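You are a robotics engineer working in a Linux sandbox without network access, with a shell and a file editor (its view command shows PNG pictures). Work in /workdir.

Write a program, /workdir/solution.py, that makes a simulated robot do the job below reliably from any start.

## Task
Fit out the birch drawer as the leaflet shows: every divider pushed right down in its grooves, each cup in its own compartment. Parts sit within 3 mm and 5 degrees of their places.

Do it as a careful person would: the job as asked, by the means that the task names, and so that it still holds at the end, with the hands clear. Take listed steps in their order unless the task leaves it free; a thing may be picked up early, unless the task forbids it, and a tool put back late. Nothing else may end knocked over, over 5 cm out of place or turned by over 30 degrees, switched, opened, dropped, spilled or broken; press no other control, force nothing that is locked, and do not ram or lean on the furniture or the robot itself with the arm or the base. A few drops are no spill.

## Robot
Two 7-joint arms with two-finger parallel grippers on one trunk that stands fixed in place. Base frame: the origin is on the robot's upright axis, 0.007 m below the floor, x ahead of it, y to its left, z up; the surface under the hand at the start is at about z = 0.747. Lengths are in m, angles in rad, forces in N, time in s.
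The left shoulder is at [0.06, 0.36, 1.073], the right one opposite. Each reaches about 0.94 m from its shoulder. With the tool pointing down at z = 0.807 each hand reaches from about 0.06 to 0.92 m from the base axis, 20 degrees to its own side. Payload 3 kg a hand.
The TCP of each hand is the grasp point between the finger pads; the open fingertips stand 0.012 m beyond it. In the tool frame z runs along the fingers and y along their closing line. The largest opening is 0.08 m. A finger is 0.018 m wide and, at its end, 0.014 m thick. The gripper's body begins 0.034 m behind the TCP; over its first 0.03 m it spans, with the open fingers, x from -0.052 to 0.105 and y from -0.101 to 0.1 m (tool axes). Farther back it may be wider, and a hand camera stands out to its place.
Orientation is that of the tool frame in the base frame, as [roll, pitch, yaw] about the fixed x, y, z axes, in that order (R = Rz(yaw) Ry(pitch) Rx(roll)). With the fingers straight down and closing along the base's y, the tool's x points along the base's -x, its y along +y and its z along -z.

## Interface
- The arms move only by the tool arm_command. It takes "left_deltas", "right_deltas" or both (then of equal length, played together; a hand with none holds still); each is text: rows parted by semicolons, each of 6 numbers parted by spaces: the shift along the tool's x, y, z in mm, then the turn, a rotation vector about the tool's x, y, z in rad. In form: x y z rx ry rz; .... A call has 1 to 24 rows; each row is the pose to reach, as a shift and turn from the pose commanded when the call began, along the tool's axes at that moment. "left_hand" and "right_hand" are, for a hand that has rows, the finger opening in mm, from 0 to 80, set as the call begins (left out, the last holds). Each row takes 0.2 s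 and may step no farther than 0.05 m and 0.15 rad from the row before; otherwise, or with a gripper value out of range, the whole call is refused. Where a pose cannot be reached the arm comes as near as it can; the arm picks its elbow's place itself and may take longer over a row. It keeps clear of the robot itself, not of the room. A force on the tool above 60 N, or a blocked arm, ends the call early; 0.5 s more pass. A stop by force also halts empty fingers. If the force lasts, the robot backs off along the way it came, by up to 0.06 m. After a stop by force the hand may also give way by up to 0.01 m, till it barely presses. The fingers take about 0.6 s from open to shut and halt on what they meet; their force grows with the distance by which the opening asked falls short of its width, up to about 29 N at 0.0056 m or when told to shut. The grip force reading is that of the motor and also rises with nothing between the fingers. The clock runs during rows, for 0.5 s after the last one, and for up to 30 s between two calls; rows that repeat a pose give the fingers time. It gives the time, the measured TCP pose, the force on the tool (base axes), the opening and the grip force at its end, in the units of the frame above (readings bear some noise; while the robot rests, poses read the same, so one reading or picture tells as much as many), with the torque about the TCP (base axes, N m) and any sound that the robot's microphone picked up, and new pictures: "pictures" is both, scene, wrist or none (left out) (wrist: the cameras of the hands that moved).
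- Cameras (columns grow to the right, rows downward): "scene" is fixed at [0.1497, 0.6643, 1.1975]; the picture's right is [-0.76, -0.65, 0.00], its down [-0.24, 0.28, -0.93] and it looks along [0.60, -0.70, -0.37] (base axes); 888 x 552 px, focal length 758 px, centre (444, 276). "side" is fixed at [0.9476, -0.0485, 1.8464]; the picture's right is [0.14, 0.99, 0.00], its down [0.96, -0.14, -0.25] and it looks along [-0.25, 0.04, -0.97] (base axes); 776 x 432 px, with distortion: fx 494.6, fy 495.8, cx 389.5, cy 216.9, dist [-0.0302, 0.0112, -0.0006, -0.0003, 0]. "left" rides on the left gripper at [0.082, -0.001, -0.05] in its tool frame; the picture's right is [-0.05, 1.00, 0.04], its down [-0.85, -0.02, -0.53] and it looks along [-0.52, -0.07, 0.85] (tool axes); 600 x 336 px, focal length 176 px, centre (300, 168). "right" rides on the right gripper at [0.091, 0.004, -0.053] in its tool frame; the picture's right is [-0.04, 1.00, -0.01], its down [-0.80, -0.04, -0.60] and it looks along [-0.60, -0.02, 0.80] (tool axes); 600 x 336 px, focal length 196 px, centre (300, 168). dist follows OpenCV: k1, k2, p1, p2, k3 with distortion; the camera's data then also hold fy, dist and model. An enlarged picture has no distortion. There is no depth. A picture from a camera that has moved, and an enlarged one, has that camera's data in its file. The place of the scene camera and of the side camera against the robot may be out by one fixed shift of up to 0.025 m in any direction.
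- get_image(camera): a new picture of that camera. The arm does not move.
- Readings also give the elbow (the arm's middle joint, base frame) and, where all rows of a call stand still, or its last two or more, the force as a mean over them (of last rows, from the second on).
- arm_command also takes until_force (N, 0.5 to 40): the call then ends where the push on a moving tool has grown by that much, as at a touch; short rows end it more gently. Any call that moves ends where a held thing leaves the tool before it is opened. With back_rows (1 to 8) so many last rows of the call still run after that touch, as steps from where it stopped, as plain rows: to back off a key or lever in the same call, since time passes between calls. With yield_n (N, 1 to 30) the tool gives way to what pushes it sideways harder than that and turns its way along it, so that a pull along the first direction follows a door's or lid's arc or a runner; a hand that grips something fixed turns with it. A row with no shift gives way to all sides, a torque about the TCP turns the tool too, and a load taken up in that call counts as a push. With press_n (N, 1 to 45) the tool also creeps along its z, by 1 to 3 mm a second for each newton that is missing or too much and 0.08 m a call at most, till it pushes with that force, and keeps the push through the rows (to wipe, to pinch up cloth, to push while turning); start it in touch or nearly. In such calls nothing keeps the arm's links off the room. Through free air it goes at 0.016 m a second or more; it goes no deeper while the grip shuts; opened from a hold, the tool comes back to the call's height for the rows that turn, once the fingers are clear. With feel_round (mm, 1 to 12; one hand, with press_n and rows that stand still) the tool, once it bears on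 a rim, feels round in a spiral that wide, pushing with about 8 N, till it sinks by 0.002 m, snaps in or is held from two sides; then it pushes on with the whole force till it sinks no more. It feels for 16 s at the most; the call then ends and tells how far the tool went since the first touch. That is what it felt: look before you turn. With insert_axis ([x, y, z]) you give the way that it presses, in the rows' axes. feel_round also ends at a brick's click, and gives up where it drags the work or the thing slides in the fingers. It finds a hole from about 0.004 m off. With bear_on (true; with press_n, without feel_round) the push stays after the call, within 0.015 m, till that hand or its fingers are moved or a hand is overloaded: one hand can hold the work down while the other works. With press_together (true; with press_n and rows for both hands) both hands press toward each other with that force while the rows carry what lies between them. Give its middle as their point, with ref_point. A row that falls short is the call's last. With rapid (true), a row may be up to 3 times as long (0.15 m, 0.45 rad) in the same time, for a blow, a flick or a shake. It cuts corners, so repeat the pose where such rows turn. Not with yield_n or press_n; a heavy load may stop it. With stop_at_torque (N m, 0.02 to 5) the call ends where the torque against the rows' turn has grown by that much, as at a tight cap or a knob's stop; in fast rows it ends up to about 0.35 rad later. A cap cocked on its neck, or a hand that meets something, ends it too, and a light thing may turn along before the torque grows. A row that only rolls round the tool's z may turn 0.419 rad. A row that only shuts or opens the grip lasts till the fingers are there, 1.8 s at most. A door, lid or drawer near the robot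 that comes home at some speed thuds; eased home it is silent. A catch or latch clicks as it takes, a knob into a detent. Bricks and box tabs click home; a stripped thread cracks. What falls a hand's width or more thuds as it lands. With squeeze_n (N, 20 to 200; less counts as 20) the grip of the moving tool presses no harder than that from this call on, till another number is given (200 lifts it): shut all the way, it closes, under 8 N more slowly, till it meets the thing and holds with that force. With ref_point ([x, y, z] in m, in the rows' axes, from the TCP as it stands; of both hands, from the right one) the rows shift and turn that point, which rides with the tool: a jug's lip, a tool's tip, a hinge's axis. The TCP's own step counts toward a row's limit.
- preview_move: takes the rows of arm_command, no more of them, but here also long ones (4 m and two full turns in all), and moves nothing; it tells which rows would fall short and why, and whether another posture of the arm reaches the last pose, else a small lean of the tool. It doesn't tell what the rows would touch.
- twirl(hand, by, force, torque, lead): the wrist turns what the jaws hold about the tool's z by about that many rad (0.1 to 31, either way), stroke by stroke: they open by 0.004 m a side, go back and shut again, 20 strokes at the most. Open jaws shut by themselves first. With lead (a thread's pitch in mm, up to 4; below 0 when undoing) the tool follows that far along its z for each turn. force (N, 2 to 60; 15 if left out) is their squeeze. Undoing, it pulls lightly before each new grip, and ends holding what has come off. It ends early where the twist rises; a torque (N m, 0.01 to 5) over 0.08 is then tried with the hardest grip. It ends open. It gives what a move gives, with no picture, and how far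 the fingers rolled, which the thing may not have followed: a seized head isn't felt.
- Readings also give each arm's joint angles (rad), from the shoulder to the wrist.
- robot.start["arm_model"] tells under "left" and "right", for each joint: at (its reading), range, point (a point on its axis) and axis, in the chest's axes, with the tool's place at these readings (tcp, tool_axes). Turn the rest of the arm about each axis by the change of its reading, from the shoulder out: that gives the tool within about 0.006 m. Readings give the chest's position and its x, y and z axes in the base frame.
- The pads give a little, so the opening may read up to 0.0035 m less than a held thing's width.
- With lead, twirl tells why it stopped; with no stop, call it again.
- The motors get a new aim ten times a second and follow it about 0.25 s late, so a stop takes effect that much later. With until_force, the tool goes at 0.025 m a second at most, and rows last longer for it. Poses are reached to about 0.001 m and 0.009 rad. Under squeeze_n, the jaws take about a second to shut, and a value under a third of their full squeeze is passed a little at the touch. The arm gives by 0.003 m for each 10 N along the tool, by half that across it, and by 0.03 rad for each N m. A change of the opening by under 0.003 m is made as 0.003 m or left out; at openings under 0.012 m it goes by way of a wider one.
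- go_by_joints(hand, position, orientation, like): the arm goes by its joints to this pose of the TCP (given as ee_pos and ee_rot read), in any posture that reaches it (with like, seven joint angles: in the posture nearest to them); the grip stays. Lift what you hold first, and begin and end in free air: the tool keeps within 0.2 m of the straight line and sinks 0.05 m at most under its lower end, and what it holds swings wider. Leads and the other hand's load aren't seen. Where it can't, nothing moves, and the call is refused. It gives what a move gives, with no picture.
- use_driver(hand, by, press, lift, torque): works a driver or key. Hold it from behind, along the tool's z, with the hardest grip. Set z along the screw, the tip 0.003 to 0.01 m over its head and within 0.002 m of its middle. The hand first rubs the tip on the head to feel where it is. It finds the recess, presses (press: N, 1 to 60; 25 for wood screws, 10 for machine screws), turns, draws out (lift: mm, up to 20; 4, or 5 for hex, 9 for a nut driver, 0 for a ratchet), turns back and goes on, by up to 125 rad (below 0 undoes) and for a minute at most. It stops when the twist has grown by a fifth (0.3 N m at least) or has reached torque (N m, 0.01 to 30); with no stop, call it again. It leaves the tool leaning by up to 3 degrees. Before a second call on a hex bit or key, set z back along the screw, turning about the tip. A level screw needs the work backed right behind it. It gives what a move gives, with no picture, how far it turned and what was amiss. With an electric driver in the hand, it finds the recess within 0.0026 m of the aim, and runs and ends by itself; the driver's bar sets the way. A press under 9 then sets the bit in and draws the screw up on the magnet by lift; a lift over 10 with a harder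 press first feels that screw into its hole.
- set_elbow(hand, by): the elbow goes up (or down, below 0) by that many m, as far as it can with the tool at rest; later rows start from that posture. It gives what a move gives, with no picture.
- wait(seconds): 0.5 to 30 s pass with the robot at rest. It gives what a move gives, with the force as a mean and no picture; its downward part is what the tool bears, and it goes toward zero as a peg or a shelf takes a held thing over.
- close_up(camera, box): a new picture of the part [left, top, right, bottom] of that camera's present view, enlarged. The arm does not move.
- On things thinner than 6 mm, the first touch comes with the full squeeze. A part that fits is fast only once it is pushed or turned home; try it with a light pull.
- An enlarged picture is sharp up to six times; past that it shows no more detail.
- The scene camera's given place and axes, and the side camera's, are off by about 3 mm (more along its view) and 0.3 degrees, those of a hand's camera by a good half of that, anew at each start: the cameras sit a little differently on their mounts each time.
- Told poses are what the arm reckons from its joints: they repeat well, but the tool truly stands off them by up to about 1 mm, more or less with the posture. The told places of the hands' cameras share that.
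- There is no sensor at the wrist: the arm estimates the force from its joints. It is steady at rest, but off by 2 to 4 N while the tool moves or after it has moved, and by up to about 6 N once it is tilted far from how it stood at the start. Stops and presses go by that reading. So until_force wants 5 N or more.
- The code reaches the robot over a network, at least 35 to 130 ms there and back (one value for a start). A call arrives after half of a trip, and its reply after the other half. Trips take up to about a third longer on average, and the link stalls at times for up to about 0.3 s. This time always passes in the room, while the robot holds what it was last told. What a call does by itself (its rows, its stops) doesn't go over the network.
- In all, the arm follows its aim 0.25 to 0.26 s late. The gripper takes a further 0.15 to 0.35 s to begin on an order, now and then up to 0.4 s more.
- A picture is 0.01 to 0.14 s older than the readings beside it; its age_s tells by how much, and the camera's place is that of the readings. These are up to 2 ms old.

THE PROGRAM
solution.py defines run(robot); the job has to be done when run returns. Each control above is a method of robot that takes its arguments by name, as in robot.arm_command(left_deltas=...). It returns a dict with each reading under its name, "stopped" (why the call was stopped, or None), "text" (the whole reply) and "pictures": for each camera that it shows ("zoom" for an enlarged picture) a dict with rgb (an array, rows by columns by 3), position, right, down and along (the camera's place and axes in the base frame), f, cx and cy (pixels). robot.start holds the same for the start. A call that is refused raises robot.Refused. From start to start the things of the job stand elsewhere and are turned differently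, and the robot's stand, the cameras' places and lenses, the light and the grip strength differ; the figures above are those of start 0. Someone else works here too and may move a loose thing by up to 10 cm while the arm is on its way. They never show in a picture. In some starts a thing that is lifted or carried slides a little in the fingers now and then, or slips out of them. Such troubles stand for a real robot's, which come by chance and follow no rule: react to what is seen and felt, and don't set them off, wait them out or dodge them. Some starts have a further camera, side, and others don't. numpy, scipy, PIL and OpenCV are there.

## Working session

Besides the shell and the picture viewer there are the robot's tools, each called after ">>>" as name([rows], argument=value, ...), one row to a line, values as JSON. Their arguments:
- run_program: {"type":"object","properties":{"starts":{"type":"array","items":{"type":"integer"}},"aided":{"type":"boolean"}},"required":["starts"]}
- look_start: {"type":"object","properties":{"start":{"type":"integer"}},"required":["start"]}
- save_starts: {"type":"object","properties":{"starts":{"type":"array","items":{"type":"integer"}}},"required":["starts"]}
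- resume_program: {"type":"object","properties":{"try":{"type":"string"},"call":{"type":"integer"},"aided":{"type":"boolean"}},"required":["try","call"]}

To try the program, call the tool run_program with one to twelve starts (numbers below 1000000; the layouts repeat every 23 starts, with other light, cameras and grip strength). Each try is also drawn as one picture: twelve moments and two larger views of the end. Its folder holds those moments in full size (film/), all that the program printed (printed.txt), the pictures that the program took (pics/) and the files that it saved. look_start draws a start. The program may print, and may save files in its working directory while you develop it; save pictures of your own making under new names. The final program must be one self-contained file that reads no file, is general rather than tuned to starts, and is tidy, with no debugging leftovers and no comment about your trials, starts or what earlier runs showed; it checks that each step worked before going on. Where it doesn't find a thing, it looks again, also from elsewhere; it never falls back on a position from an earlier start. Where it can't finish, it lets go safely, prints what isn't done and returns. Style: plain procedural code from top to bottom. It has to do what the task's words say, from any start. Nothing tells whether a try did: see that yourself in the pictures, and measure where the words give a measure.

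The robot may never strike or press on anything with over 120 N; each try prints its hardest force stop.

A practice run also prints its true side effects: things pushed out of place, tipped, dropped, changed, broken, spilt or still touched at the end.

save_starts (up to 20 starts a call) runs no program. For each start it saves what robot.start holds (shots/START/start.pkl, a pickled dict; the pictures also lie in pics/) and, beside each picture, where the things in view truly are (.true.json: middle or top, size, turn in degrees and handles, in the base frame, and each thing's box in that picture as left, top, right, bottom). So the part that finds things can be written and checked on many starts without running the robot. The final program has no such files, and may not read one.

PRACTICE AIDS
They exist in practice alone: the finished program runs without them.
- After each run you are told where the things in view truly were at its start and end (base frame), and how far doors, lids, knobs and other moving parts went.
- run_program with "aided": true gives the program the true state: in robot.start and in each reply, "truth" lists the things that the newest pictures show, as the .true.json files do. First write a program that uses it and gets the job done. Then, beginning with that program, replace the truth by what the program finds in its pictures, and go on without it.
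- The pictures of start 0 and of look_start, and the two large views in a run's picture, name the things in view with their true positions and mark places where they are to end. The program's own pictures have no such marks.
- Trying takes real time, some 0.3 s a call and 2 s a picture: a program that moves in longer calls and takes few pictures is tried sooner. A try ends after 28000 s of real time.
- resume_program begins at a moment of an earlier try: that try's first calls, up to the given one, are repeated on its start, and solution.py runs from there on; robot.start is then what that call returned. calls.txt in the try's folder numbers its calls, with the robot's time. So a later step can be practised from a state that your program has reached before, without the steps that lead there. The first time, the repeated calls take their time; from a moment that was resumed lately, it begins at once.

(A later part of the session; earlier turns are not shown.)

>>> run_program(starts=[300,301,302,303,304,305,306,307,308,309,310,311])

```text
start 300: the program ran to its end; ended at 992 s after 511 calls; force stops 1, the hardest at 60 N; side effects: none; picture: runs/063_start300/film.png
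truly, at the start (base frame, m): birch drawer middle [0.692, -0.081, 0.772], turned -101.0 degrees; long drawer rail middle [0.9, -0.135, 0.77], turned 90.0 degrees; grooved divider middle [0.757, 0.333, 0.77], turned 165.0 degrees; grooved divider middle [0.745, 0.286, 0.77], turned 165.0 degrees; grooved divider middle [0.732, 0.239, 0.77], turned 165.0 degrees; grooved divider middle [0.719, 0.193, 0.77], turned 165.0 degrees; short divider middle [0.538, -0.353, 0.77], turned -100.0 degrees; short divider middle [0.585, -0.344, 0.77], turned -101.0 degrees; short divider middle [0.63, -0.353, 0.77], turned -101.0 degrees; short divider middle [0.674, -0.362, 0.77], turned -101.0 degrees; short divider middle [0.718, -0.371, 0.77], turned -101.0 degrees; short divider middle [0.759, -0.392, 0.77], turned -101.0 degrees; short divider middle [0.807, -0.388, 0.77], turned -101.0 degrees; white organizer cup middle [0.885, -0.509, 0.773], turned -124.0 degrees; blue organizer cup middle [0.756, -0.498, 0.773], turned -47.0 degrees; red organizer cup middle [0.639, -0.481, 0.773], turned -141.0 degrees
truly, at the end (base frame, m): birch drawer middle [0.69, -0.079, 0.772], turned -101.0 degrees; long drawer rail middle [0.74, -0.089, 0.77], turned 79.0 degrees; grooved divider middle [0.626, -0.195, 0.77], turned 169.0 degrees; grooved divider middle [0.64, -0.112, 0.77], turned 169.0 degrees; grooved divider middle [0.657, -0.03, 0.77], turned 169.0 degrees; grooved divider middle [0.673, 0.053, 0.77], turned 169.0 degrees; short divider middle [0.805, 0.028, 0.77], turned -10.0 degrees; short divider middle [0.789, -0.055, 0.77], turned 169.0 degrees; short divider middle [0.773, -0.138, 0.77], turned 169.0 degrees; short divider middle [0.681, 0.094, 0.77], turned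 -100.0 degrees; short divider middle [0.708, 0.004, 0.77], turned -101.0 degrees; short divider middle [0.591, -0.145, 0.77], turned -100.0 degrees; short divider middle [0.618, -0.235, 0.77], turned -102.0 degrees; white organizer cup middle [0.812, 0.068, 0.779], turned 43.0 degrees; blue organizer cup middle [0.796, -0.014, 0.779], turned -45.0 degrees; red organizer cup middle [0.781, -0.096, 0.779], turned -119.0 degrees

start 301: the program ran to its end; ended at 890 s after 489 calls; force stops 0; side effects: none; picture: runs/063_start301/film.png
truly, at the start (base frame, m): birch drawer middle [0.63, -0.035, 0.775], turned -91.0 degrees; long drawer rail middle [0.873, 0.005, 0.773], turned 88.0 degrees; grooved divider middle [0.705, 0.359, 0.773], turned 155.0 degrees; grooved divider middle [0.686, 0.318, 0.773], turned 155.0 degrees; grooved divider middle [0.668, 0.277, 0.773], turned -25.0 degrees; grooved divider middle [0.649, 0.236, 0.773], turned -25.0 degrees; short divider middle [0.551, -0.33, 0.773], turned -94.0 degrees; short divider middle [0.593, -0.333, 0.773], turned -94.0 degrees; short divider middle [0.634, -0.34, 0.773], turned -94.0 degrees; short divider middle [0.677, -0.338, 0.773], turned -94.0 degrees; short divider middle [0.719, -0.341, 0.773], turned -94.0 degrees; short divider middle [0.761, -0.337, 0.773], turned -94.0 degrees; short divider middle [0.803, -0.346, 0.773], turned -94.0 degrees; white organizer cup middle [0.648, -0.429, 0.775], turned -104.0 degrees; blue organizer cup middle [0.731, -0.498, 0.775], turned 107.0 degrees; red organizer cup middle [0.862, -0.449, 0.775], turned -101.0 degrees
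truly, at the end (base frame, m): birch drawer middle [0.629, -0.035, 0.775], turned -91.0 degrees; long drawer rail middle [0.676, -0.034, 0.773], turned 89.0 degrees; grooved divider middle [0.59, -0.151, 0.773], turned 180.0 degrees; grooved divider middle [0.59, -0.073, 0.773], turned 180.0 degrees; grooved divider middle [0.591, 0.005, 0.773], turned 0.0 degrees; grooved divider middle [0.592, 0.083, 0.773], turned 0.0 degrees; short divider middle [0.716, 0.082, 0.773], turned 179.0 degrees; short divider middle [0.716, 0.004, 0.773], turned 179.0 degrees; short divider middle [0.715, -0.074, 0.773], turned 179.0 degrees; short divider middle [0.592, 0.122, 0.773], turned -90.0 degrees; short divider middle [0.632, 0.045, 0.773], turned -91.0 degrees; short divider middle [0.55, -0.111, 0.773], turned -91.0 degrees; short divider middle [0.588, -0.19, 0.773], turned -92.0 degrees; white organizer cup middle [0.717, 0.121, 0.781], turned -43.0 degrees; blue organizer cup middle [0.716, 0.043, 0.781], turned 166.0 degrees; red organizer cup middle [0.715, -0.035, 0.781], turned -145.0 degrees
cross divider: the arm could not go on; looking again.

start 302: the program ran to its end; ended at 978 s after 535 calls; force stops 0; side effects: none; picture: runs/063_start302/film.png
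truly, at the start (base frame, m): birch drawer middle [0.667, -0.056, 0.765], turned 89.0 degrees; long drawer rail middle [0.86, 0.047, 0.763], turned 93.0 degrees; grooved divider middle [0.653, 0.315, 0.763], turned 178.0 degrees; grooved divider middle [0.652, 0.272, 0.763], turned 178.0 degrees; grooved divider middle [0.651, 0.228, 0.763], turned 178.0 degrees; grooved divider middle [0.649, 0.185, 0.763], turned 178.0 degrees; short divider middle [0.531, -0.316, 0.763], turned -92.0 degrees; short divider middle [0.573, -0.31, 0.763], turned -92.0 degrees; short divider middle [0.614, -0.303, 0.763], turned -92.0 degrees; short divider middle [0.653, -0.313, 0.763], turned -92.0 degrees; short divider middle [0.694, -0.315, 0.763], turned -92.0 degrees; short divider middle [0.735, -0.323, 0.763], turned -91.0 degrees; short divider middle [0.775, -0.318, 0.763], turned -92.0 degrees; white organizer cup middle [0.765, -0.447, 0.766], turned -123.0 degrees; blue organizer cup middle [0.891, -0.329, 0.766], turned 24.0 degrees; red organizer cup middle [0.604, -0.437, 0.766], turned -91.0 degrees
truly, at the end (base frame, m): birch drawer middle [0.672, -0.058, 0.765], turned 89.0 degrees; long drawer rail middle [0.627, -0.056, 0.763], turned 89.0 degrees; grooved divider middle [0.713, 0.054, 0.763], turned 179.0 degrees; grooved divider middle [0.711, -0.021, 0.763], turned 179.0 degrees; grooved divider middle [0.71, -0.096, 0.763], turned 179.0 degrees; grooved divider middle [0.708, -0.171, 0.763], turned -1.0 degrees; short divider middle [0.587, -0.169, 0.763], turned 179.0 degrees; short divider middle [0.588, -0.094, 0.763], turned 179.0 degrees; short divider middle [0.59, -0.018, 0.763], turned 179.0 degrees; short divider middle [0.706, -0.209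, 0.763], turned -92.0 degrees; short divider middle [0.67, -0.132, 0.763], turned -91.0 degrees; short divider middle [0.751, 0.016, 0.764], turned -91.0 degrees; short divider middle [0.713, 0.092, 0.763], turned -90.0 degrees; white organizer cup middle [0.586, -0.207, 0.771], turned -107.0 degrees; blue organizer cup middle [0.587, -0.132, 0.771], turned 9.0 degrees; red organizer cup middle [0.588, -0.058, 0.771], turned -47.0 degrees

start 303: the program ran to its end; ended at 1057 s after 574 calls; force stops 0; side effects: none; picture: runs/063_start303/film.png
truly, at the start (base frame, m): birch drawer middle [0.668, -0.221, 0.768], turned -94.0 degrees; long drawer rail middle [0.856, -0.26, 0.766], turned 81.0 degrees; grooved divider middle [0.848, 0.181, 0.766], turned 154.0 degrees; grooved divider middle [0.829, 0.14, 0.766], turned 154.0 degrees; grooved divider middle [0.816, 0.097, 0.766], turned 155.0 degrees; grooved divider middle [0.79, 0.059, 0.766], turned 154.0 degrees; short divider middle [0.536, -0.476, 0.766], turned -104.0 degrees; short divider middle [0.578, -0.479, 0.766], turned -103.0 degrees; short divider middle [0.617, -0.496, 0.766], turned -104.0 degrees; short divider middle [0.658, -0.507, 0.766], turned -104.0 degrees; short divider middle [0.699, -0.517, 0.766], turned -104.0 degrees; short divider middle [0.739, -0.528, 0.766], turned -104.0 degrees; short divider middle [0.779, -0.541, 0.766], turned -106.0 degrees; white organizer cup middle [0.842, -0.599, 0.769], turned -78.0 degrees; blue organizer cup middle [0.646, -0.656, 0.769], turned -162.0 degrees; red organizer cup middle [0.516, -0.569, 0.769], turned -23.0 degrees
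truly, at the end (base frame, m): birch drawer middle [0.669, -0.221, 0.768], turned -94.0 degrees; long drawer rail middle [0.716, -0.224, 0.766], turned 86.0 degrees; grooved divider middle [0.622, -0.335, 0.766], turned -4.0 degrees; grooved divider middle [0.628, -0.257, 0.766], turned 176.0 degrees; grooved divider middle [0.634, -0.179, 0.766], turned 176.0 degrees; grooved divider middle [0.639, -0.101, 0.766], turned 176.0 degrees; short divider middle [0.764, -0.11, 0.766], turned 176.0 degrees; short divider middle [0.757, -0.188, 0.766], turned 176.0 degrees; short divider middle [0.752, -0.266, 0.766], turned 176.0 degrees; short divider middle [0.641, -0.062, 0.766], turned -94.0 degrees; short divider middle [0.676, -0.142, 0.766], turned -94.0 degrees; short divider middle [0.585, -0.292, 0.766], turned -94.0 degrees; short divider middle [0.619, -0.373, 0.766], turned -95.0 degrees; white organizer cup middle [0.767, -0.071, 0.775], turned -36.0 degrees; blue organizer cup middle [0.762, -0.149, 0.775], turned -104.0 degrees; red organizer cup middle [0.755, -0.228, 0.775], turned 18.0 degrees
white cup: the fingers missed the part; looking again.

start 304: the program ran to its end; ended at 890 s after 461 calls; force stops 0; side effects: none; picture: runs/063_start304/film.png
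truly, at the start (base frame, m): birch drawer middle [0.7, -0.107, 0.773], turned -95.0 degrees; long drawer rail middle [0.871, -0.131, 0.771], turned 88.0 degrees; grooved divider middle [0.792, 0.325, 0.771], turned 156.0 degrees; grooved divider middle [0.782, 0.284, 0.771], turned 156.0 degrees; grooved divider middle [0.764, 0.245, 0.771], turned 156.0 degrees; grooved divider middle [0.747, 0.207, 0.771], turned 156.0 degrees; short divider middle [0.578, -0.351, 0.771], turned -95.0 degrees; short divider middle [0.617, -0.355, 0.771], turned -95.0 degrees; short divider middle [0.657, -0.369, 0.771], turned -95.0 degrees; short divider middle [0.696, -0.362, 0.771], turned -95.0 degrees; short divider middle [0.735, -0.366, 0.771], turned -95.0 degrees; short divider middle [0.774, -0.369, 0.771], turned -95.0 degrees; short divider middle [0.813, -0.373, 0.771], turned -95.0 degrees; white organizer cup middle [0.568, -0.466, 0.773], turned -83.0 degrees; blue organizer cup middle [0.85, -0.571, 0.773], turned -155.0 degrees; red organizer cup middle [0.741, -0.49, 0.773], turned -115.0 degrees
truly, at the end (base frame, m): birch drawer middle [0.698, -0.106, 0.773], turned -95.0 degrees; long drawer rail middle [0.743, -0.111, 0.771], turned 85.0 degrees; grooved divider middle [0.653, -0.212, 0.771], turned 174.0 degrees; grooved divider middle [0.66, -0.139, 0.771], turned 174.0 degrees; grooved divider middle [0.667, -0.067, 0.771], turned 174.0 degrees; grooved divider middle [0.673, 0.006, 0.771], turned 174.0 degrees; short divider middle [0.79, -0.005, 0.771], turned 175.0 degrees; short divider middle [0.782, -0.078, 0.771], turned 175.0 degrees; short divider middle [0.775, -0.151, 0.771], turned 175.0 degrees; short divider middle [0.676, 0.044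, 0.771], turned -96.0 degrees; short divider middle [0.707, -0.033, 0.771], turned -95.0 degrees; short divider middle [0.619, -0.171, 0.771], turned -96.0 degrees; short divider middle [0.649, -0.248, 0.771], turned -96.0 degrees; white organizer cup middle [0.792, 0.032, 0.779], turned -71.0 degrees; blue organizer cup middle [0.784, -0.041, 0.779], turned -114.0 degrees; red organizer cup middle [0.778, -0.114, 0.779], turned -76.0 degrees

start 305: the program ran to its end; ended at 892 s after 484 calls; force stops 0; side effects: none; picture: runs/063_start305/film.png
truly, at the start (base frame, m): birch drawer middle [0.617, 0.023, 0.775], turned -87.0 degrees; long drawer rail middle [0.84, -0.038, 0.773], turned 100.0 degrees; grooved divider middle [0.718, 0.416, 0.773], turned 138.0 degrees; grooved divider middle [0.698, 0.373, 0.773], turned 139.0 degrees; grooved divider middle [0.657, 0.349, 0.773], turned 138.0 degrees; grooved divider middle [0.627, 0.315, 0.773], turned 138.0 degrees; short divider middle [0.532, -0.289, 0.773], turned -93.0 degrees; short divider middle [0.574, -0.291, 0.773], turned -93.0 degrees; short divider middle [0.616, -0.293, 0.773], turned -93.0 degrees; short divider middle [0.658, -0.295, 0.773], turned -93.0 degrees; short divider middle [0.7, -0.297, 0.773], turned -93.0 degrees; short divider middle [0.743, -0.299, 0.773], turned -93.0 degrees; short divider middle [0.785, -0.301, 0.773], turned -93.0 degrees; white organizer cup middle [0.752, -0.402, 0.775], turned -91.0 degrees; blue organizer cup middle [0.622, -0.419, 0.775], turned 13.0 degrees; red organizer cup middle [0.912, -0.404, 0.775], turned -82.0 degrees
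truly, at the end (base frame, m): birch drawer middle [0.615, 0.022, 0.775], turned -87.0 degrees; long drawer rail middle [0.662, 0.025, 0.773], turned 93.0 degrees; grooved divider middle [0.583, -0.098, 0.773], turned -177.0 degrees; grooved divider middle [0.579, -0.019, 0.773], turned -177.0 degrees; grooved divider middle [0.575, 0.059, 0.773], turned -177.0 degrees; grooved divider middle [0.57, 0.137, 0.773], turned -177.0 degrees; short divider middle [0.695, 0.145, 0.773], turned -176.0 degrees; short divider middle [0.699, 0.066, 0.773], turned -177.0 degrees; short divider middle [0.703, -0.012, 0.773], turned -177.0 degrees; short divider middle [0.567, 0.176, 0.773], turned -86.0 degrees; short divider middle [0.612, 0.101, 0.773], turned -87.0 degrees; short divider middle [0.541, -0.06, 0.773], turned -87.0 degrees; short divider middle [0.585, -0.136, 0.773], turned -88.0 degrees; white organizer cup middle [0.691, 0.184, 0.781], turned 4.0 degrees; blue organizer cup middle [0.697, 0.104, 0.781], turned 107.0 degrees; red organizer cup middle [0.7, 0.027, 0.781], turned -64.0 degrees

start 306: the program ran to its end; ended at 886 s after 471 calls; force stops 0; side effects: none; picture: runs/063_start306/film.png
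truly, at the start (base frame, m): birch drawer middle [0.644, 0.011, 0.779], turned 100.0 degrees; long drawer rail middle [0.88, -0.02, 0.777], turned 84.0 degrees; grooved divider middle [0.738, 0.433, 0.777], turned 164.0 degrees; grooved divider middle [0.726, 0.392, 0.777], turned 164.0 degrees; grooved divider middle [0.714, 0.35, 0.777], turned 164.0 degrees; grooved divider middle [0.703, 0.308, 0.777], turned 164.0 degrees; short divider middle [0.606, -0.283, 0.777], turned -91.0 degrees; short divider middle [0.646, -0.284, 0.777], turned -91.0 degrees; short divider middle [0.687, -0.284, 0.777], turned -91.0 degrees; short divider middle [0.727, -0.285, 0.777], turned -91.0 degrees; short divider middle [0.767, -0.292, 0.777], turned -92.0 degrees; short divider middle [0.807, -0.286, 0.777], turned -91.0 degrees; short divider middle [0.848, -0.287, 0.777], turned -91.0 degrees; white organizer cup middle [0.783, -0.445, 0.779], turned -82.0 degrees; blue organizer cup middle [0.509, -0.278, 0.779], turned 130.0 degrees; red organizer cup middle [0.92, -0.357, 0.779], turned -57.0 degrees
truly, at the end (base frame, m): birch drawer middle [0.645, 0.012, 0.779], turned 101.0 degrees; long drawer rail middle [0.6, 0.004, 0.777], turned 101.0 degrees; grooved divider middle [0.661, 0.13, 0.777], turned -169.0 degrees; grooved divider middle [0.675, 0.057, 0.777], turned -169.0 degrees; grooved divider middle [0.689, -0.017, 0.777], turned -169.0 degrees; grooved divider middle [0.703, -0.091, 0.777], turned -170.0 degrees; short divider middle [0.584, -0.113, 0.777], turned -169.0 degrees; short divider middle [0.57, -0.04, 0.777], turned -169.0 degrees; short divider middle [0.556, 0.034, 0.777], turned -169.0 degrees; short divider middle [0.71, -0.128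, 0.777], turned -80.0 degrees; short divider middle [0.658, -0.06, 0.777], turned -79.0 degrees; short divider middle [0.706, 0.101, 0.777], turned -79.0 degrees; short divider middle [0.654, 0.167, 0.777], turned -78.0 degrees; white organizer cup middle [0.59, -0.151, 0.785], turned -63.0 degrees; blue organizer cup middle [0.576, -0.077, 0.785], turned 140.0 degrees; red organizer cup middle [0.562, -0.003, 0.785], turned -4.0 degrees

start 307: the program ran to its end; ended at 910 s after 479 calls; force stops 0; side effects: none; picture: runs/063_start307/film.png
truly, at the start (base frame, m): birch drawer middle [0.666, -0.002, 0.774], turned -98.0 degrees; long drawer rail middle [0.887, -0.006, 0.772], turned 79.0 degrees; grooved divider middle [0.833, 0.423, 0.772], turned 163.0 degrees; grooved divider middle [0.818, 0.377, 0.772], turned 163.0 degrees; grooved divider middle [0.804, 0.331, 0.772], turned 163.0 degrees; grooved divider middle [0.79, 0.286, 0.772], turned 163.0 degrees; short divider middle [0.568, -0.271, 0.772], turned -99.0 degrees; short divider middle [0.612, -0.277, 0.772], turned -99.0 degrees; short divider middle [0.657, -0.284, 0.772], turned -99.0 degrees; short divider middle [0.699, -0.298, 0.772], turned -99.0 degrees; short divider middle [0.745, -0.297, 0.772], turned -99.0 degrees; short divider middle [0.788, -0.314, 0.772], turned -97.0 degrees; short divider middle [0.834, -0.314, 0.772], turned -97.0 degrees; white organizer cup middle [0.942, -0.386, 0.774], turned -118.0 degrees; blue organizer cup middle [0.732, -0.391, 0.774], turned -128.0 degrees; red organizer cup middle [0.567, -0.411, 0.774], turned 6.0 degrees
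truly, at the end (base frame, m): birch drawer middle [0.666, -0.002, 0.774], turned -98.0 degrees; long drawer rail middle [0.716, -0.009, 0.772], turned 82.0 degrees; grooved divider middle [0.609, -0.12, 0.772], turned 172.0 degrees; grooved divider middle [0.62, -0.037, 0.772], turned 172.0 degrees; grooved divider middle [0.632, 0.045, 0.772], turned 172.0 degrees; grooved divider middle [0.643, 0.127, 0.772], turned 172.0 degrees; short divider middle [0.775, 0.109, 0.772], turned -8.0 degrees; short divider middle [0.762, 0.026, 0.772], turned 172.0 degrees; short divider middle [0.751, -0.056, 0.772], turned 172.0 degrees; short divider middle [0.648, 0.169, 0.772], turned -97.0 degrees; short divider middle [0.68, 0.08, 0.772], turned -98.0 degrees; short divider middle [0.572, -0.072, 0.772], turned -98.0 degrees; short divider middle [0.602, -0.161, 0.772], turned -99.0 degrees; white organizer cup middle [0.78, 0.149, 0.781], turned -96.0 degrees; blue organizer cup middle [0.768, 0.067, 0.781], turned -75.0 degrees; red organizer cup middle [0.756, -0.015, 0.781], turned 61.0 degrees

start 308: the program ran to its end; ended at 1546 s after 856 calls; force stops 0; side effects: none; picture: runs/063_start308/film.png
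truly, at the start (base frame, m): birch drawer middle [0.666, -0.055, 0.777], turned -90.0 degrees; long drawer rail middle [0.878, -0.012, 0.775], turned 94.0 degrees; grooved divider middle [0.679, 0.34, 0.775], turned 142.0 degrees; grooved divider middle [0.65, 0.303, 0.775], turned 142.0 degrees; grooved divider middle [0.621, 0.267, 0.775], turned 142.0 degrees; grooved divider middle [0.592, 0.23, 0.775], turned 142.0 degrees; short divider middle [0.58, -0.34, 0.775], turned -90.0 degrees; short divider middle [0.624, -0.34, 0.775], turned -90.0 degrees; short divider middle [0.668, -0.339, 0.775], turned -90.0 degrees; short divider middle [0.711, -0.339, 0.775], turned -90.0 degrees; short divider middle [0.756, -0.347, 0.775], turned -90.0 degrees; short divider middle [0.798, -0.338, 0.775], turned -90.0 degrees; short divider middle [0.842, -0.338, 0.775], turned -90.0 degrees; white organizer cup middle [0.745, -0.435, 0.778], turned -93.0 degrees; blue organizer cup middle [0.637, -0.476, 0.778], turned -40.0 degrees; red organizer cup middle [0.955, -0.438, 0.778], turned -64.0 degrees
truly, at the end (base frame, m): birch drawer middle [0.665, -0.052, 0.777], turned -92.0 degrees; long drawer rail middle [0.714, -0.053, 0.775], turned 88.0 degrees; grooved divider middle [0.623, -0.172, 0.775], turned 178.0 degrees; grooved divider middle [0.625, -0.091, 0.775], turned 178.0 degrees; grooved divider middle [0.627, -0.01, 0.775], turned 178.0 degrees; grooved divider middle [0.629, 0.071, 0.775], turned 178.0 degrees; short divider middle [0.758, 0.067, 0.775], turned 179.0 degrees; short divider middle [0.755, -0.014, 0.775], turned 178.0 degrees; short divider middle [0.753, -0.094, 0.775], turned 179.0 degrees; short divider middle [0.63, 0.111,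 0.775], turned -91.0 degrees; short divider middle [0.67, 0.029, 0.775], turned -92.0 degrees; short divider middle [0.582, -0.131, 0.775], turned -92.0 degrees; short divider middle [0.621, -0.213, 0.775], turned -93.0 degrees; white organizer cup middle [0.758, 0.106, 0.784], turned -30.0 degrees; blue organizer cup middle [0.757, 0.025, 0.784], turned 85.0 degrees; red organizer cup middle [0.755, -0.054, 0.784], turned 11.0 degrees
cross divider: the divider did not enter its grooves; looking again.
blue cup: the hand met something; looking again.

start 309: the program ran to its end; ended at 1423 s after 792 calls; force stops 1, the hardest at 60 N; side effects: none; picture: runs/063_start309/film.png
truly, at the start (base frame, m): birch drawer middle [0.646, -0.02, 0.763], turned -95.0 degrees; long drawer rail middle [0.874, 0.018, 0.761], turned 95.0 degrees; grooved divider middle [0.713, 0.383, 0.761], turned 179.0 degrees; grooved divider middle [0.712, 0.338, 0.761], turned 179.0 degrees; grooved divider middle [0.711, 0.292, 0.761], turned 179.0 degrees; grooved divider middle [0.71, 0.247, 0.761], turned 179.0 degrees; short divider middle [0.44, -0.302, 0.761], turned -94.0 degrees; short divider middle [0.482, -0.305, 0.761], turned -94.0 degrees; short divider middle [0.524, -0.3, 0.761], turned -93.0 degrees; short divider middle [0.566, -0.31, 0.761], turned -94.0 degrees; short divider middle [0.608, -0.319, 0.761], turned -92.0 degrees; short divider middle [0.651, -0.316, 0.761], turned -94.0 degrees; short divider middle [0.693, -0.318, 0.761], turned -94.0 degrees; white organizer cup middle [0.785, -0.329, 0.764], turned -82.0 degrees; blue organizer cup middle [0.788, -0.404, 0.764], turned -5.0 degrees; red organizer cup middle [0.679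, -0.471, 0.764], turned -61.0 degrees
truly, at the end (base frame, m): birch drawer middle [0.632, -0.026, 0.763], turned -98.0 degrees; long drawer rail middle [0.679, -0.032, 0.761], turned 82.0 degrees; grooved divider middle [0.578, -0.137, 0.761], turned 173.0 degrees; grooved divider middle [0.586, -0.075, 0.768], turned 172.0 degrees; grooved divider middle [0.599, 0.018, 0.761], turned 173.0 degrees; grooved divider middle [0.61, 0.097, 0.761], turned 173.0 degrees; short divider middle [0.735, 0.08, 0.761], turned 172.0 degrees; short divider middle [0.723, 0.002, 0.761], turned 172.0 degrees; short divider middle [0.713, -0.076, 0.761], turned 172.0 degrees; short divider middle [0.615, 0.136, 0.761], turned -97.0 degrees; short divider middle [0.645, 0.054, 0.761], turned -98.0 degrees; short divider middle [0.596, -0.104, 0.77], turned -83.0 degrees; short divider middle [0.572, -0.178, 0.761], turned -99.0 degrees; white organizer cup middle [0.738, 0.118, 0.77], turned -13.0 degrees; blue organizer cup middle [0.727, 0.039, 0.77], turned 63.0 degrees; red organizer cup middle [0.717, -0.038, 0.77], turned -14.0 degrees
cross divider: the divider did not enter its grooves; looking again.
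cross divider: the divider did not enter its grooves; looking again.

start 310: the program ran to its end; ended at 1146 s after 575 calls; force stops 0; side effects: none; picture: runs/063_start310/film.png
truly, at the start (base frame, m): birch drawer middle [0.706, 0.026, 0.779], turned -96.0 degrees; long drawer rail middle [0.913, 0.08, 0.777], turned 77.0 degrees; grooved divider middle [0.693, 0.471, 0.777], turned 173.0 degrees; grooved divider middle [0.687, 0.424, 0.777], turned 173.0 degrees; grooved divider middle [0.681, 0.376, 0.777], turned 173.0 degrees; grooved divider middle [0.675, 0.328, 0.777], turned 173.0 degrees; short divider middle [0.579, -0.249, 0.777], turned -95.0 degrees; short divider middle [0.622, -0.256, 0.777], turned -94.0 degrees; short divider middle [0.668, -0.257, 0.777], turned -95.0 degrees; short divider middle [0.712, -0.261, 0.777], turned -95.0 degrees; short divider middle [0.757, -0.265, 0.777], turned -95.0 degrees; short divider middle [0.801, -0.28, 0.777], turned -96.0 degrees; short divider middle [0.846, -0.273, 0.777], turned -95.0 degrees; white organizer cup middle [0.868, -0.378, 0.78], turned -92.0 degrees; blue organizer cup middle [0.712, -0.382, 0.78], turned -167.0 degrees; red organizer cup middle [0.632, -0.348, 0.78], turned -102.0 degrees
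truly, at the end (base frame, m): birch drawer middle [0.701, 0.027, 0.779], turned -95.0 degrees; long drawer rail middle [0.751, 0.023, 0.777], turned 85.0 degrees; grooved divider middle [0.649, -0.093, 0.777], turned 175.0 degrees; grooved divider middle [0.657, -0.01, 0.777], turned 175.0 degrees; grooved divider middle [0.665, 0.073, 0.777], turned 175.0 degrees; grooved divider middle [0.672, 0.156, 0.777], turned 175.0 degrees; short divider middle [0.804, 0.143, 0.777], turned -6.0 degrees; short divider middle [0.796, 0.06, 0.777], turned -6.0 degrees; short divider middle [0.788, -0.023, 0.777], turned 174.0 degrees; short divider middle [0.676, 0.197, 0.777], turned -95.0 degrees; short divider middle [0.711, 0.111, 0.777], turned -95.0 degrees; short divider middle [0.61, -0.047, 0.777], turned -95.0 degrees; short divider middle [0.644, -0.133, 0.777], turned -97.0 degrees; white organizer cup middle [0.807, 0.183, 0.786], turned -97.0 degrees; blue organizer cup middle [0.799, 0.102, 0.786], turned -142.0 degrees; red organizer cup middle [0.791, 0.018, 0.786], turned -109.0 degrees

start 311: the program ran to its end; ended at 1401 s after 784 calls; force stops 0; side effects: none; picture: runs/063_start311/film.png
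truly, at the start (base frame, m): birch drawer middle [0.657, -0.179, 0.774], turned -105.0 degrees; long drawer rail middle [0.867, -0.23, 0.772], turned 68.0 degrees; grooved divider middle [0.793, 0.251, 0.772], turned 134.0 degrees; grooved divider middle [0.759, 0.218, 0.772], turned 134.0 degrees; grooved divider middle [0.724, 0.184, 0.772], turned 134.0 degrees; grooved divider middle [0.69, 0.151, 0.772], turned -45.0 degrees; short divider middle [0.502, -0.447, 0.772], turned -102.0 degrees; short divider middle [0.547, -0.45, 0.772], turned -102.0 degrees; short divider middle [0.59, -0.459, 0.772], turned -102.0 degrees; short divider middle [0.634, -0.468, 0.772], turned -102.0 degrees; short divider middle [0.679, -0.467, 0.772], turned -102.0 degrees; short divider middle [0.722, -0.486, 0.772], turned -102.0 degrees; short divider middle [0.766, -0.495, 0.772], turned -102.0 degrees; white organizer cup middle [0.507, -0.581, 0.775], turned -85.0 degrees; blue organizer cup middle [0.889, -0.564, 0.775], turned -128.0 degrees; red organizer cup middle [0.717, -0.598, 0.775], turned -66.0 degrees
truly, at the end (base frame, m): birch drawer middle [0.655, -0.176, 0.774], turned -104.0 degrees; long drawer rail middle [0.703, -0.189, 0.772], turned 76.0 degrees; grooved divider middle [0.585, -0.286, 0.772], turned 165.0 degrees; grooved divider middle [0.606, -0.206, 0.772], turned 165.0 degrees; grooved divider middle [0.626, -0.126, 0.772], turned 165.0 degrees; grooved divider middle [0.647, -0.045, 0.772], turned -15.0 degrees; short divider middle [0.774, -0.078, 0.772], turned 165.0 degrees; short divider middle [0.754, -0.159, 0.772], turned 166.0 degrees; short divider middle [0.732, -0.239, 0.772], turned 166.0 degrees; short divider middle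 [0.657, -0.005, 0.772], turned -104.0 degrees; short divider middle [0.678, -0.096, 0.772], turned -104.0 degrees; short divider middle [0.554, -0.235, 0.772], turned -104.0 degrees; short divider middle [0.574, -0.326, 0.772], turned -106.0 degrees; white organizer cup middle [0.786, -0.04, 0.781], turned 30.0 degrees; blue organizer cup middle [0.764, -0.119, 0.781], turned -53.0 degrees; red organizer cup middle [0.743, -0.198, 0.781], turned -34.0 degrees
rail: the divider did not enter its grooves; looking again.
white cup: the part is not where it was; looking again.
blue cup: the cup met something; looking again.
```

View /workdir/runs/063_start309/film.png

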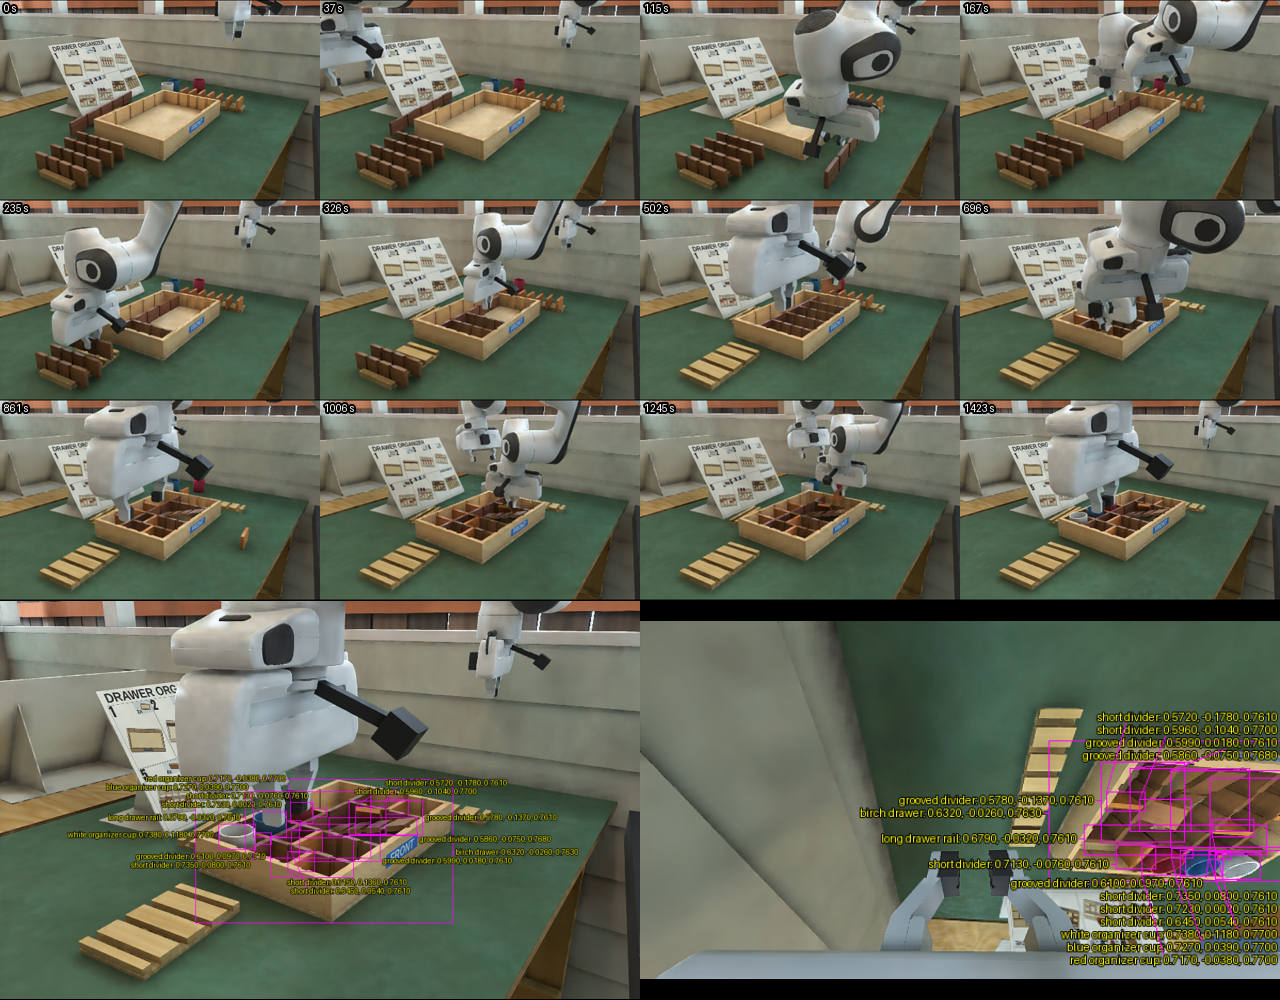

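```bash
cd /workdir; ls runs/063_start309 runs/063_start309/pics | head -30; ls runs/063_start309/pics | wc -l; sed -n 1,10p runs/063_start309/calls.txt | cut -c1-250; grep -n -i "limit\|block" runs/063_start309/calls.txt | cut -c1-300
```

```text
runs/063_start309:
calls.txt
film
film.png
pics
printed.txt
solution.py

runs/063_start309/pics:
000_left.json
000_left.png
000_right.json
000_right.png
000_scene.json
000_scene.png
000_side.json
000_side.png
002_zoom.json
002_zoom.png
005_zoom.json
005_zoom.png
009_left.json
009_left.png
012_left.json
012_left.png
016_right.json
016_right.png
020_zoom.json
020_zoom.png
022_zoom.json
312
1 2.8 s arm_command
2 2.9 s close_up
3 6.0 s arm_command
4 6.0 s close_up
5 8.5 s arm_command
6 11.7 s arm_command
7 11.8 s get_image
8 18.4 s arm_command
9 18.4 s get_image
10 21.7 s arm_command
```

```bash
cd /workdir; cat dev/mont.py; awk '$2>690 && $2<880' runs/063_start309/calls.txt | tr '\n' ';' | sed 's/arm_command/a/g; s/ s / /g' | cut -c1-2500; echo; ls runs/063_start309/pics/*.png | xargs -n1 basename | tr '\n' ' '
```

```text
import sys,cv2,numpy as np
def mont(files,out,cols=3,scale=1.0):
    ims=[cv2.imread(f) if isinstance(f,str) else f for f in files]
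    ims=[cv2.resize(i,None,fx=scale,fy=scale,interpolation=cv2.INTER_AREA if scale<1 else cv2.INTER_CUBIC) for i in ims]
    h=max(i.shape[0] for i in ims);w=max(i.shape[1] for i in ims)
    rows=(len(ims)+cols-1)//cols
    M=np.zeros((rows*h,cols*w,3),np.uint8)
    for k,i in enumerate(ims):
        r,c=divmod(k,cols)
        M[r*h:r*h+i.shape[0],c*w:c*w+i.shape[1]]=i
    cv2.imwrite(out,M)
if __name__=='__main__':
    mont(sys.argv[4:],sys.argv[1],int(sys.argv[2]),float(sys.argv[3]))
372 690.2 a;373 690.3 close_up;374 692.2 a;375 694.6 a;376 695.8 a;377 696.8 a;378 698.0 a;379 700.5 a;380 702.9 a;381 704.9 a;382 705.0 close_up;383 708.8 a;384 710.9 a;385 712.5 a;386 715.8 a;387 718.4 a;388 718.5 get_image;389 718.7 close_up;390 720.0 a;391 725.2 a;392 729.0 a;393 729.1 close_up;394 730.7 a;395 732.9 a;396 734.5 a;397 735.9 a;398 737.3 a;399 738.8 a;400 740.0 a;401 741.4 a;402 742.6 a;403 743.8 a;404 745.0 a;405 746.6 a;406 748.6 a;407 750.2 a;408 750.3 close_up;409 752.3 a;410 754.7 a;411 755.9 a;412 756.9 a;413 758.1 a;414 760.1 a;415 763.5 a;416 763.6 close_up;417 767.5 a;418 769.5 a;419 771.1 a;420 773.5 a;421 776.9 a;422 777.0 get_image;423 777.3 close_up;424 778.6 a;425 783.8 a;426 787.6 a;427 787.7 close_up;428 789.4 a;429 791.0 a;430 791.1 get_image;431 791.3 close_up;432 792.6 a;433 797.9 a;434 801.7 a;435 801.8 close_up;436 803.5 a;437 805.2 a;438 805.3 get_image;439 805.5 close_up;440 807.0 a;441 812.2 a;442 816.0 a;443 816.1 close_up;444 819.2 a;445 821.6 a;446 823.3 a;447 824.9 a;448 826.9 a;449 828.7 a;450 831.1 a;451 833.3 a;452 836.3 a;453 836.4 close_up;454 838.8 a;455 839.0 close_up;456 841.2 a;457 841.3 close_up;458 843.9 a;459 844.0 close_up;460 846.0 a;461 846.1 close_up;462 848.3 a;463 848.4 close_up;464 850.0 a;465 853.1 a;466 853.2 close_up;467 855.6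 a;468 855.7 close_up;469 858.0 a;470 858.0 close_up;471 860.7 a;472 860.8 close_up;473 862.8 a;474 862.9 close_up;475 865.1 a;476 865.2 close_up;477 867.4 a;478 870.2 a;479 870.2 close_up;480 874.3 a;481 877.0 a;482 877.1 close_up;

000_left.png 000_right.png 000_scene.png 000_side.png 002_zoom.png 005_zoom.png 009_left.png 012_left.png 016_right.png 020_zoom.png 022_zoom.png 024_zoom.png 027_zoom.png 029_zoom.png 031_zoom.png 035_zoom.png 038_zoom.png 040_zoom.png 043_zoom.png 045_zoom.png 047_zoom.png 051_zoom.png 055_zoom.png 072_zoom.png 080_right.png 081_zoom.png 082_zoom.png 087_zoom.png 088_zoom.png 095_zoom.png 096_zoom.png 109_zoom.png 117_left.png 118_zoom.png 123_zoom.png 130_zoom.png 140_zoom.png 148_left.png 149_zoom.png 154_zoom.png 166_zoom.png 186_zoom.png 207_zoom.png 215_left.png 216_zoom.png 220_zoom.png 227_zoom.png 237_zoom.png 246_left.png 247_zoom.png 252_zoom.png 262_zoom.png 283_zoom.png 306_zoom.png 315_right.png 316_zoom.png 320_zoom.png 327_zoom.png 337_zoom.png 346_right.png 347_zoom.png 351_zoom.png 357_zoom.png 368_zoom.png 376_right.png 377_zoom.png 382_zoom.png 388_zoom.png 399_zoom.png 407_right.png 408_zoom.png 412_zoom.png 418_zoom.png 428_zoom.png 434_right.png 435_zoom.png 439_zoom.png 455_zoom.png 463_zoom.png 470_right.png 471_zoom.png 475_zoom.png 478_right.png 479_zoom.png 483_zoom.png 486_right.png 487_zoom.png 492_zoom.png 502_zoom.png 504_zoom.png 506_zoom.png 508_zoom.png 510_zoom.png 512_zoom.png 515_zoom.png 517_zoom.png 519_zoom.png 522_zoom.png 524_zoom.png 526_zoom.png 529_zoom.png 532_zoom.png 540_left.png 541_zoom.png 545_zoom.png 556_zoom.png 580_zoom.png 600_zoom.png 621_zoom.png 641_zoom.png 670_zoom.png 677_right.png 678_zoom.png 682_zoom.png 685_right.png 686_zoom.png 690_zoom.png 693_right.png 694_zoom.png 698_zoom.png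 709_zoom.png 711_zoom.png 713_zoom.png 715_zoom.png 717_zoom.png 719_zoom.png 722_zoom.png 724_zoom.png 726_zoom.png 728_zoom.png 730_zoom.png 732_zoom.png 735_zoom.png 738_zoom.png 747_left.png 748_zoom.png 753_zoom.png 763_zoom.png 775_zoom.png 785_right.png 791_zoom.png 796_left.png 801_left.png 803_left.png 806_zoom.png 812_right.png 817_right.png 819_right.png 822_zoom.png 828_right.png 833_right.png 835_right.png 837_zoom.png 842_right.png 847_right.png 849_right.png 
```

```bash
cd /workdir/runs/063_start309/pics && python3 ../../../dev/mont.py ../../../dev/a1.png 3 0.85 215_left.png 216_zoom.png 220_zoom.png 227_zoom.png 246_left.png 247_zoom.png 315_right.png 376_right.png 407_right.png 434_right.png 470_right.png 486_right.png; grep -c -E "get_image|close_up" ../calls.txt; cat 215_left.json | head -c 600
```

```text
152
{"position": [0.4983, -0.0408, 0.9003], "right": [0.0095, 1.0, 0.0025], "down": [0.8436, -0.0094, 0.5368], "along": [0.5368, -0.003, -0.8437], "f": 176.3, "cx": 300.0, "cy": 168.0, "age_s": 0.093}
```

View /workdir/dev/a1.png

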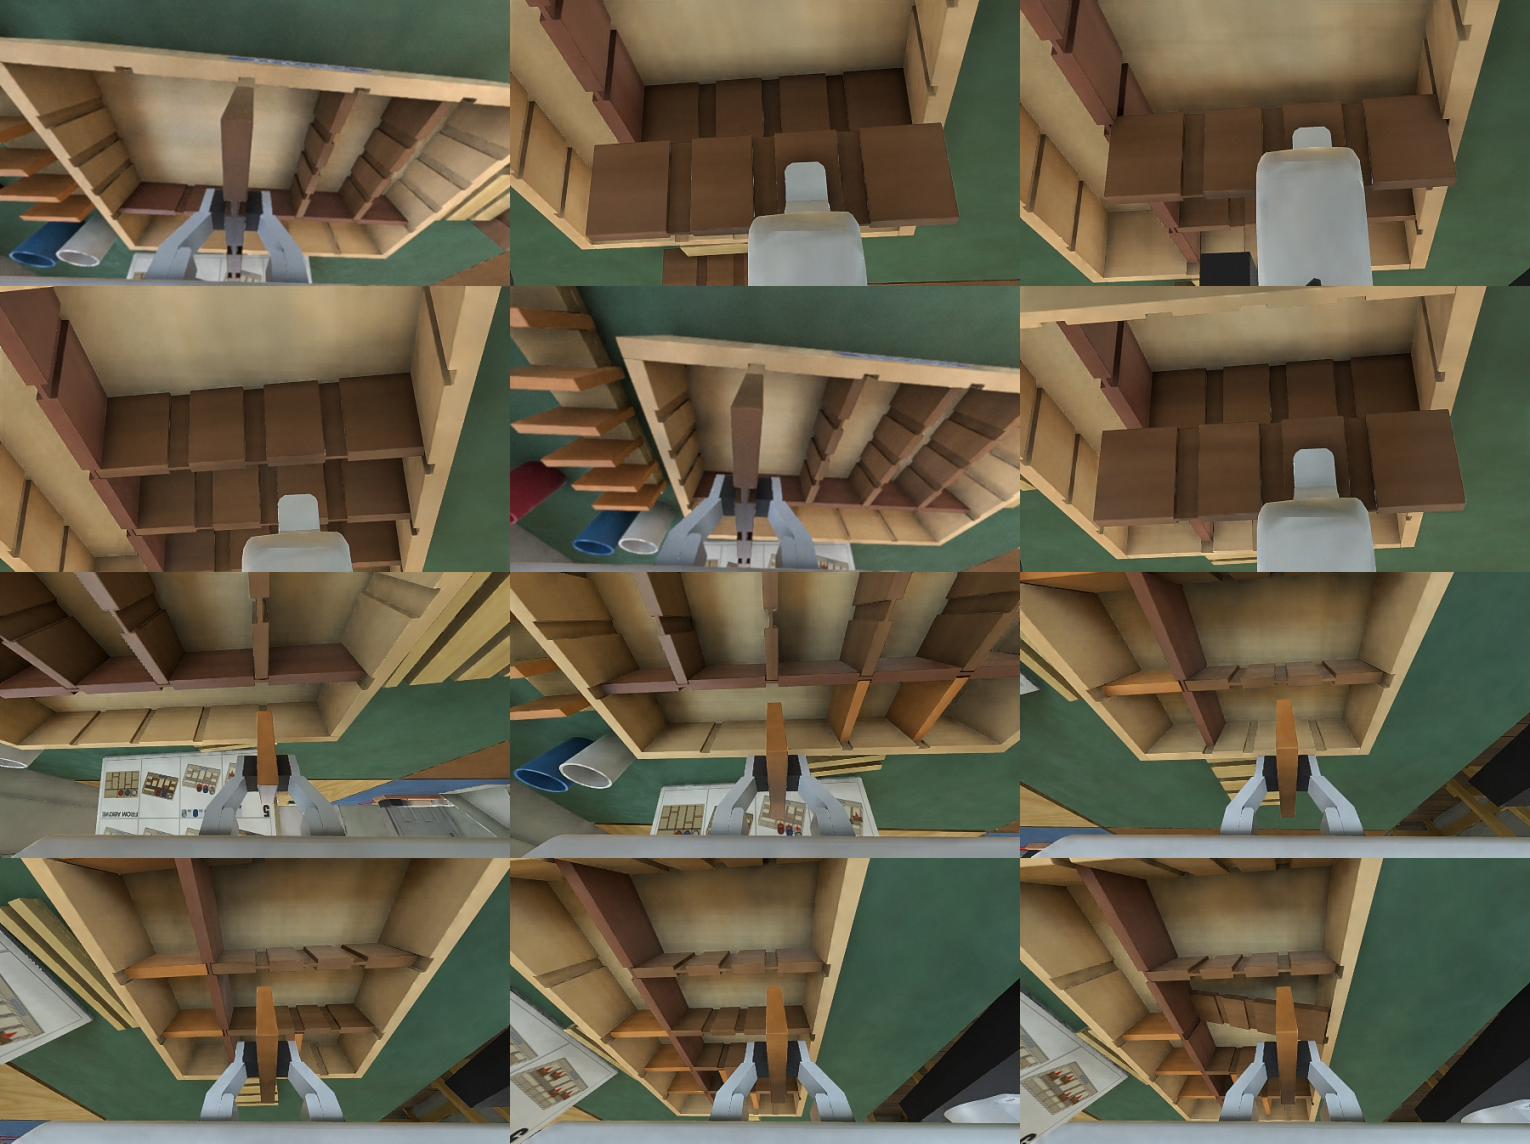

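```bash
cd /workdir/runs/063_start309/pics && python3 ../../../dev/mont.py ../../../dev/a2.png 2 1.25 470_right.png 471_zoom.png 475_zoom.png 478_right.png 479_zoom.png 483_zoom.png
```

```text
(no output)
```

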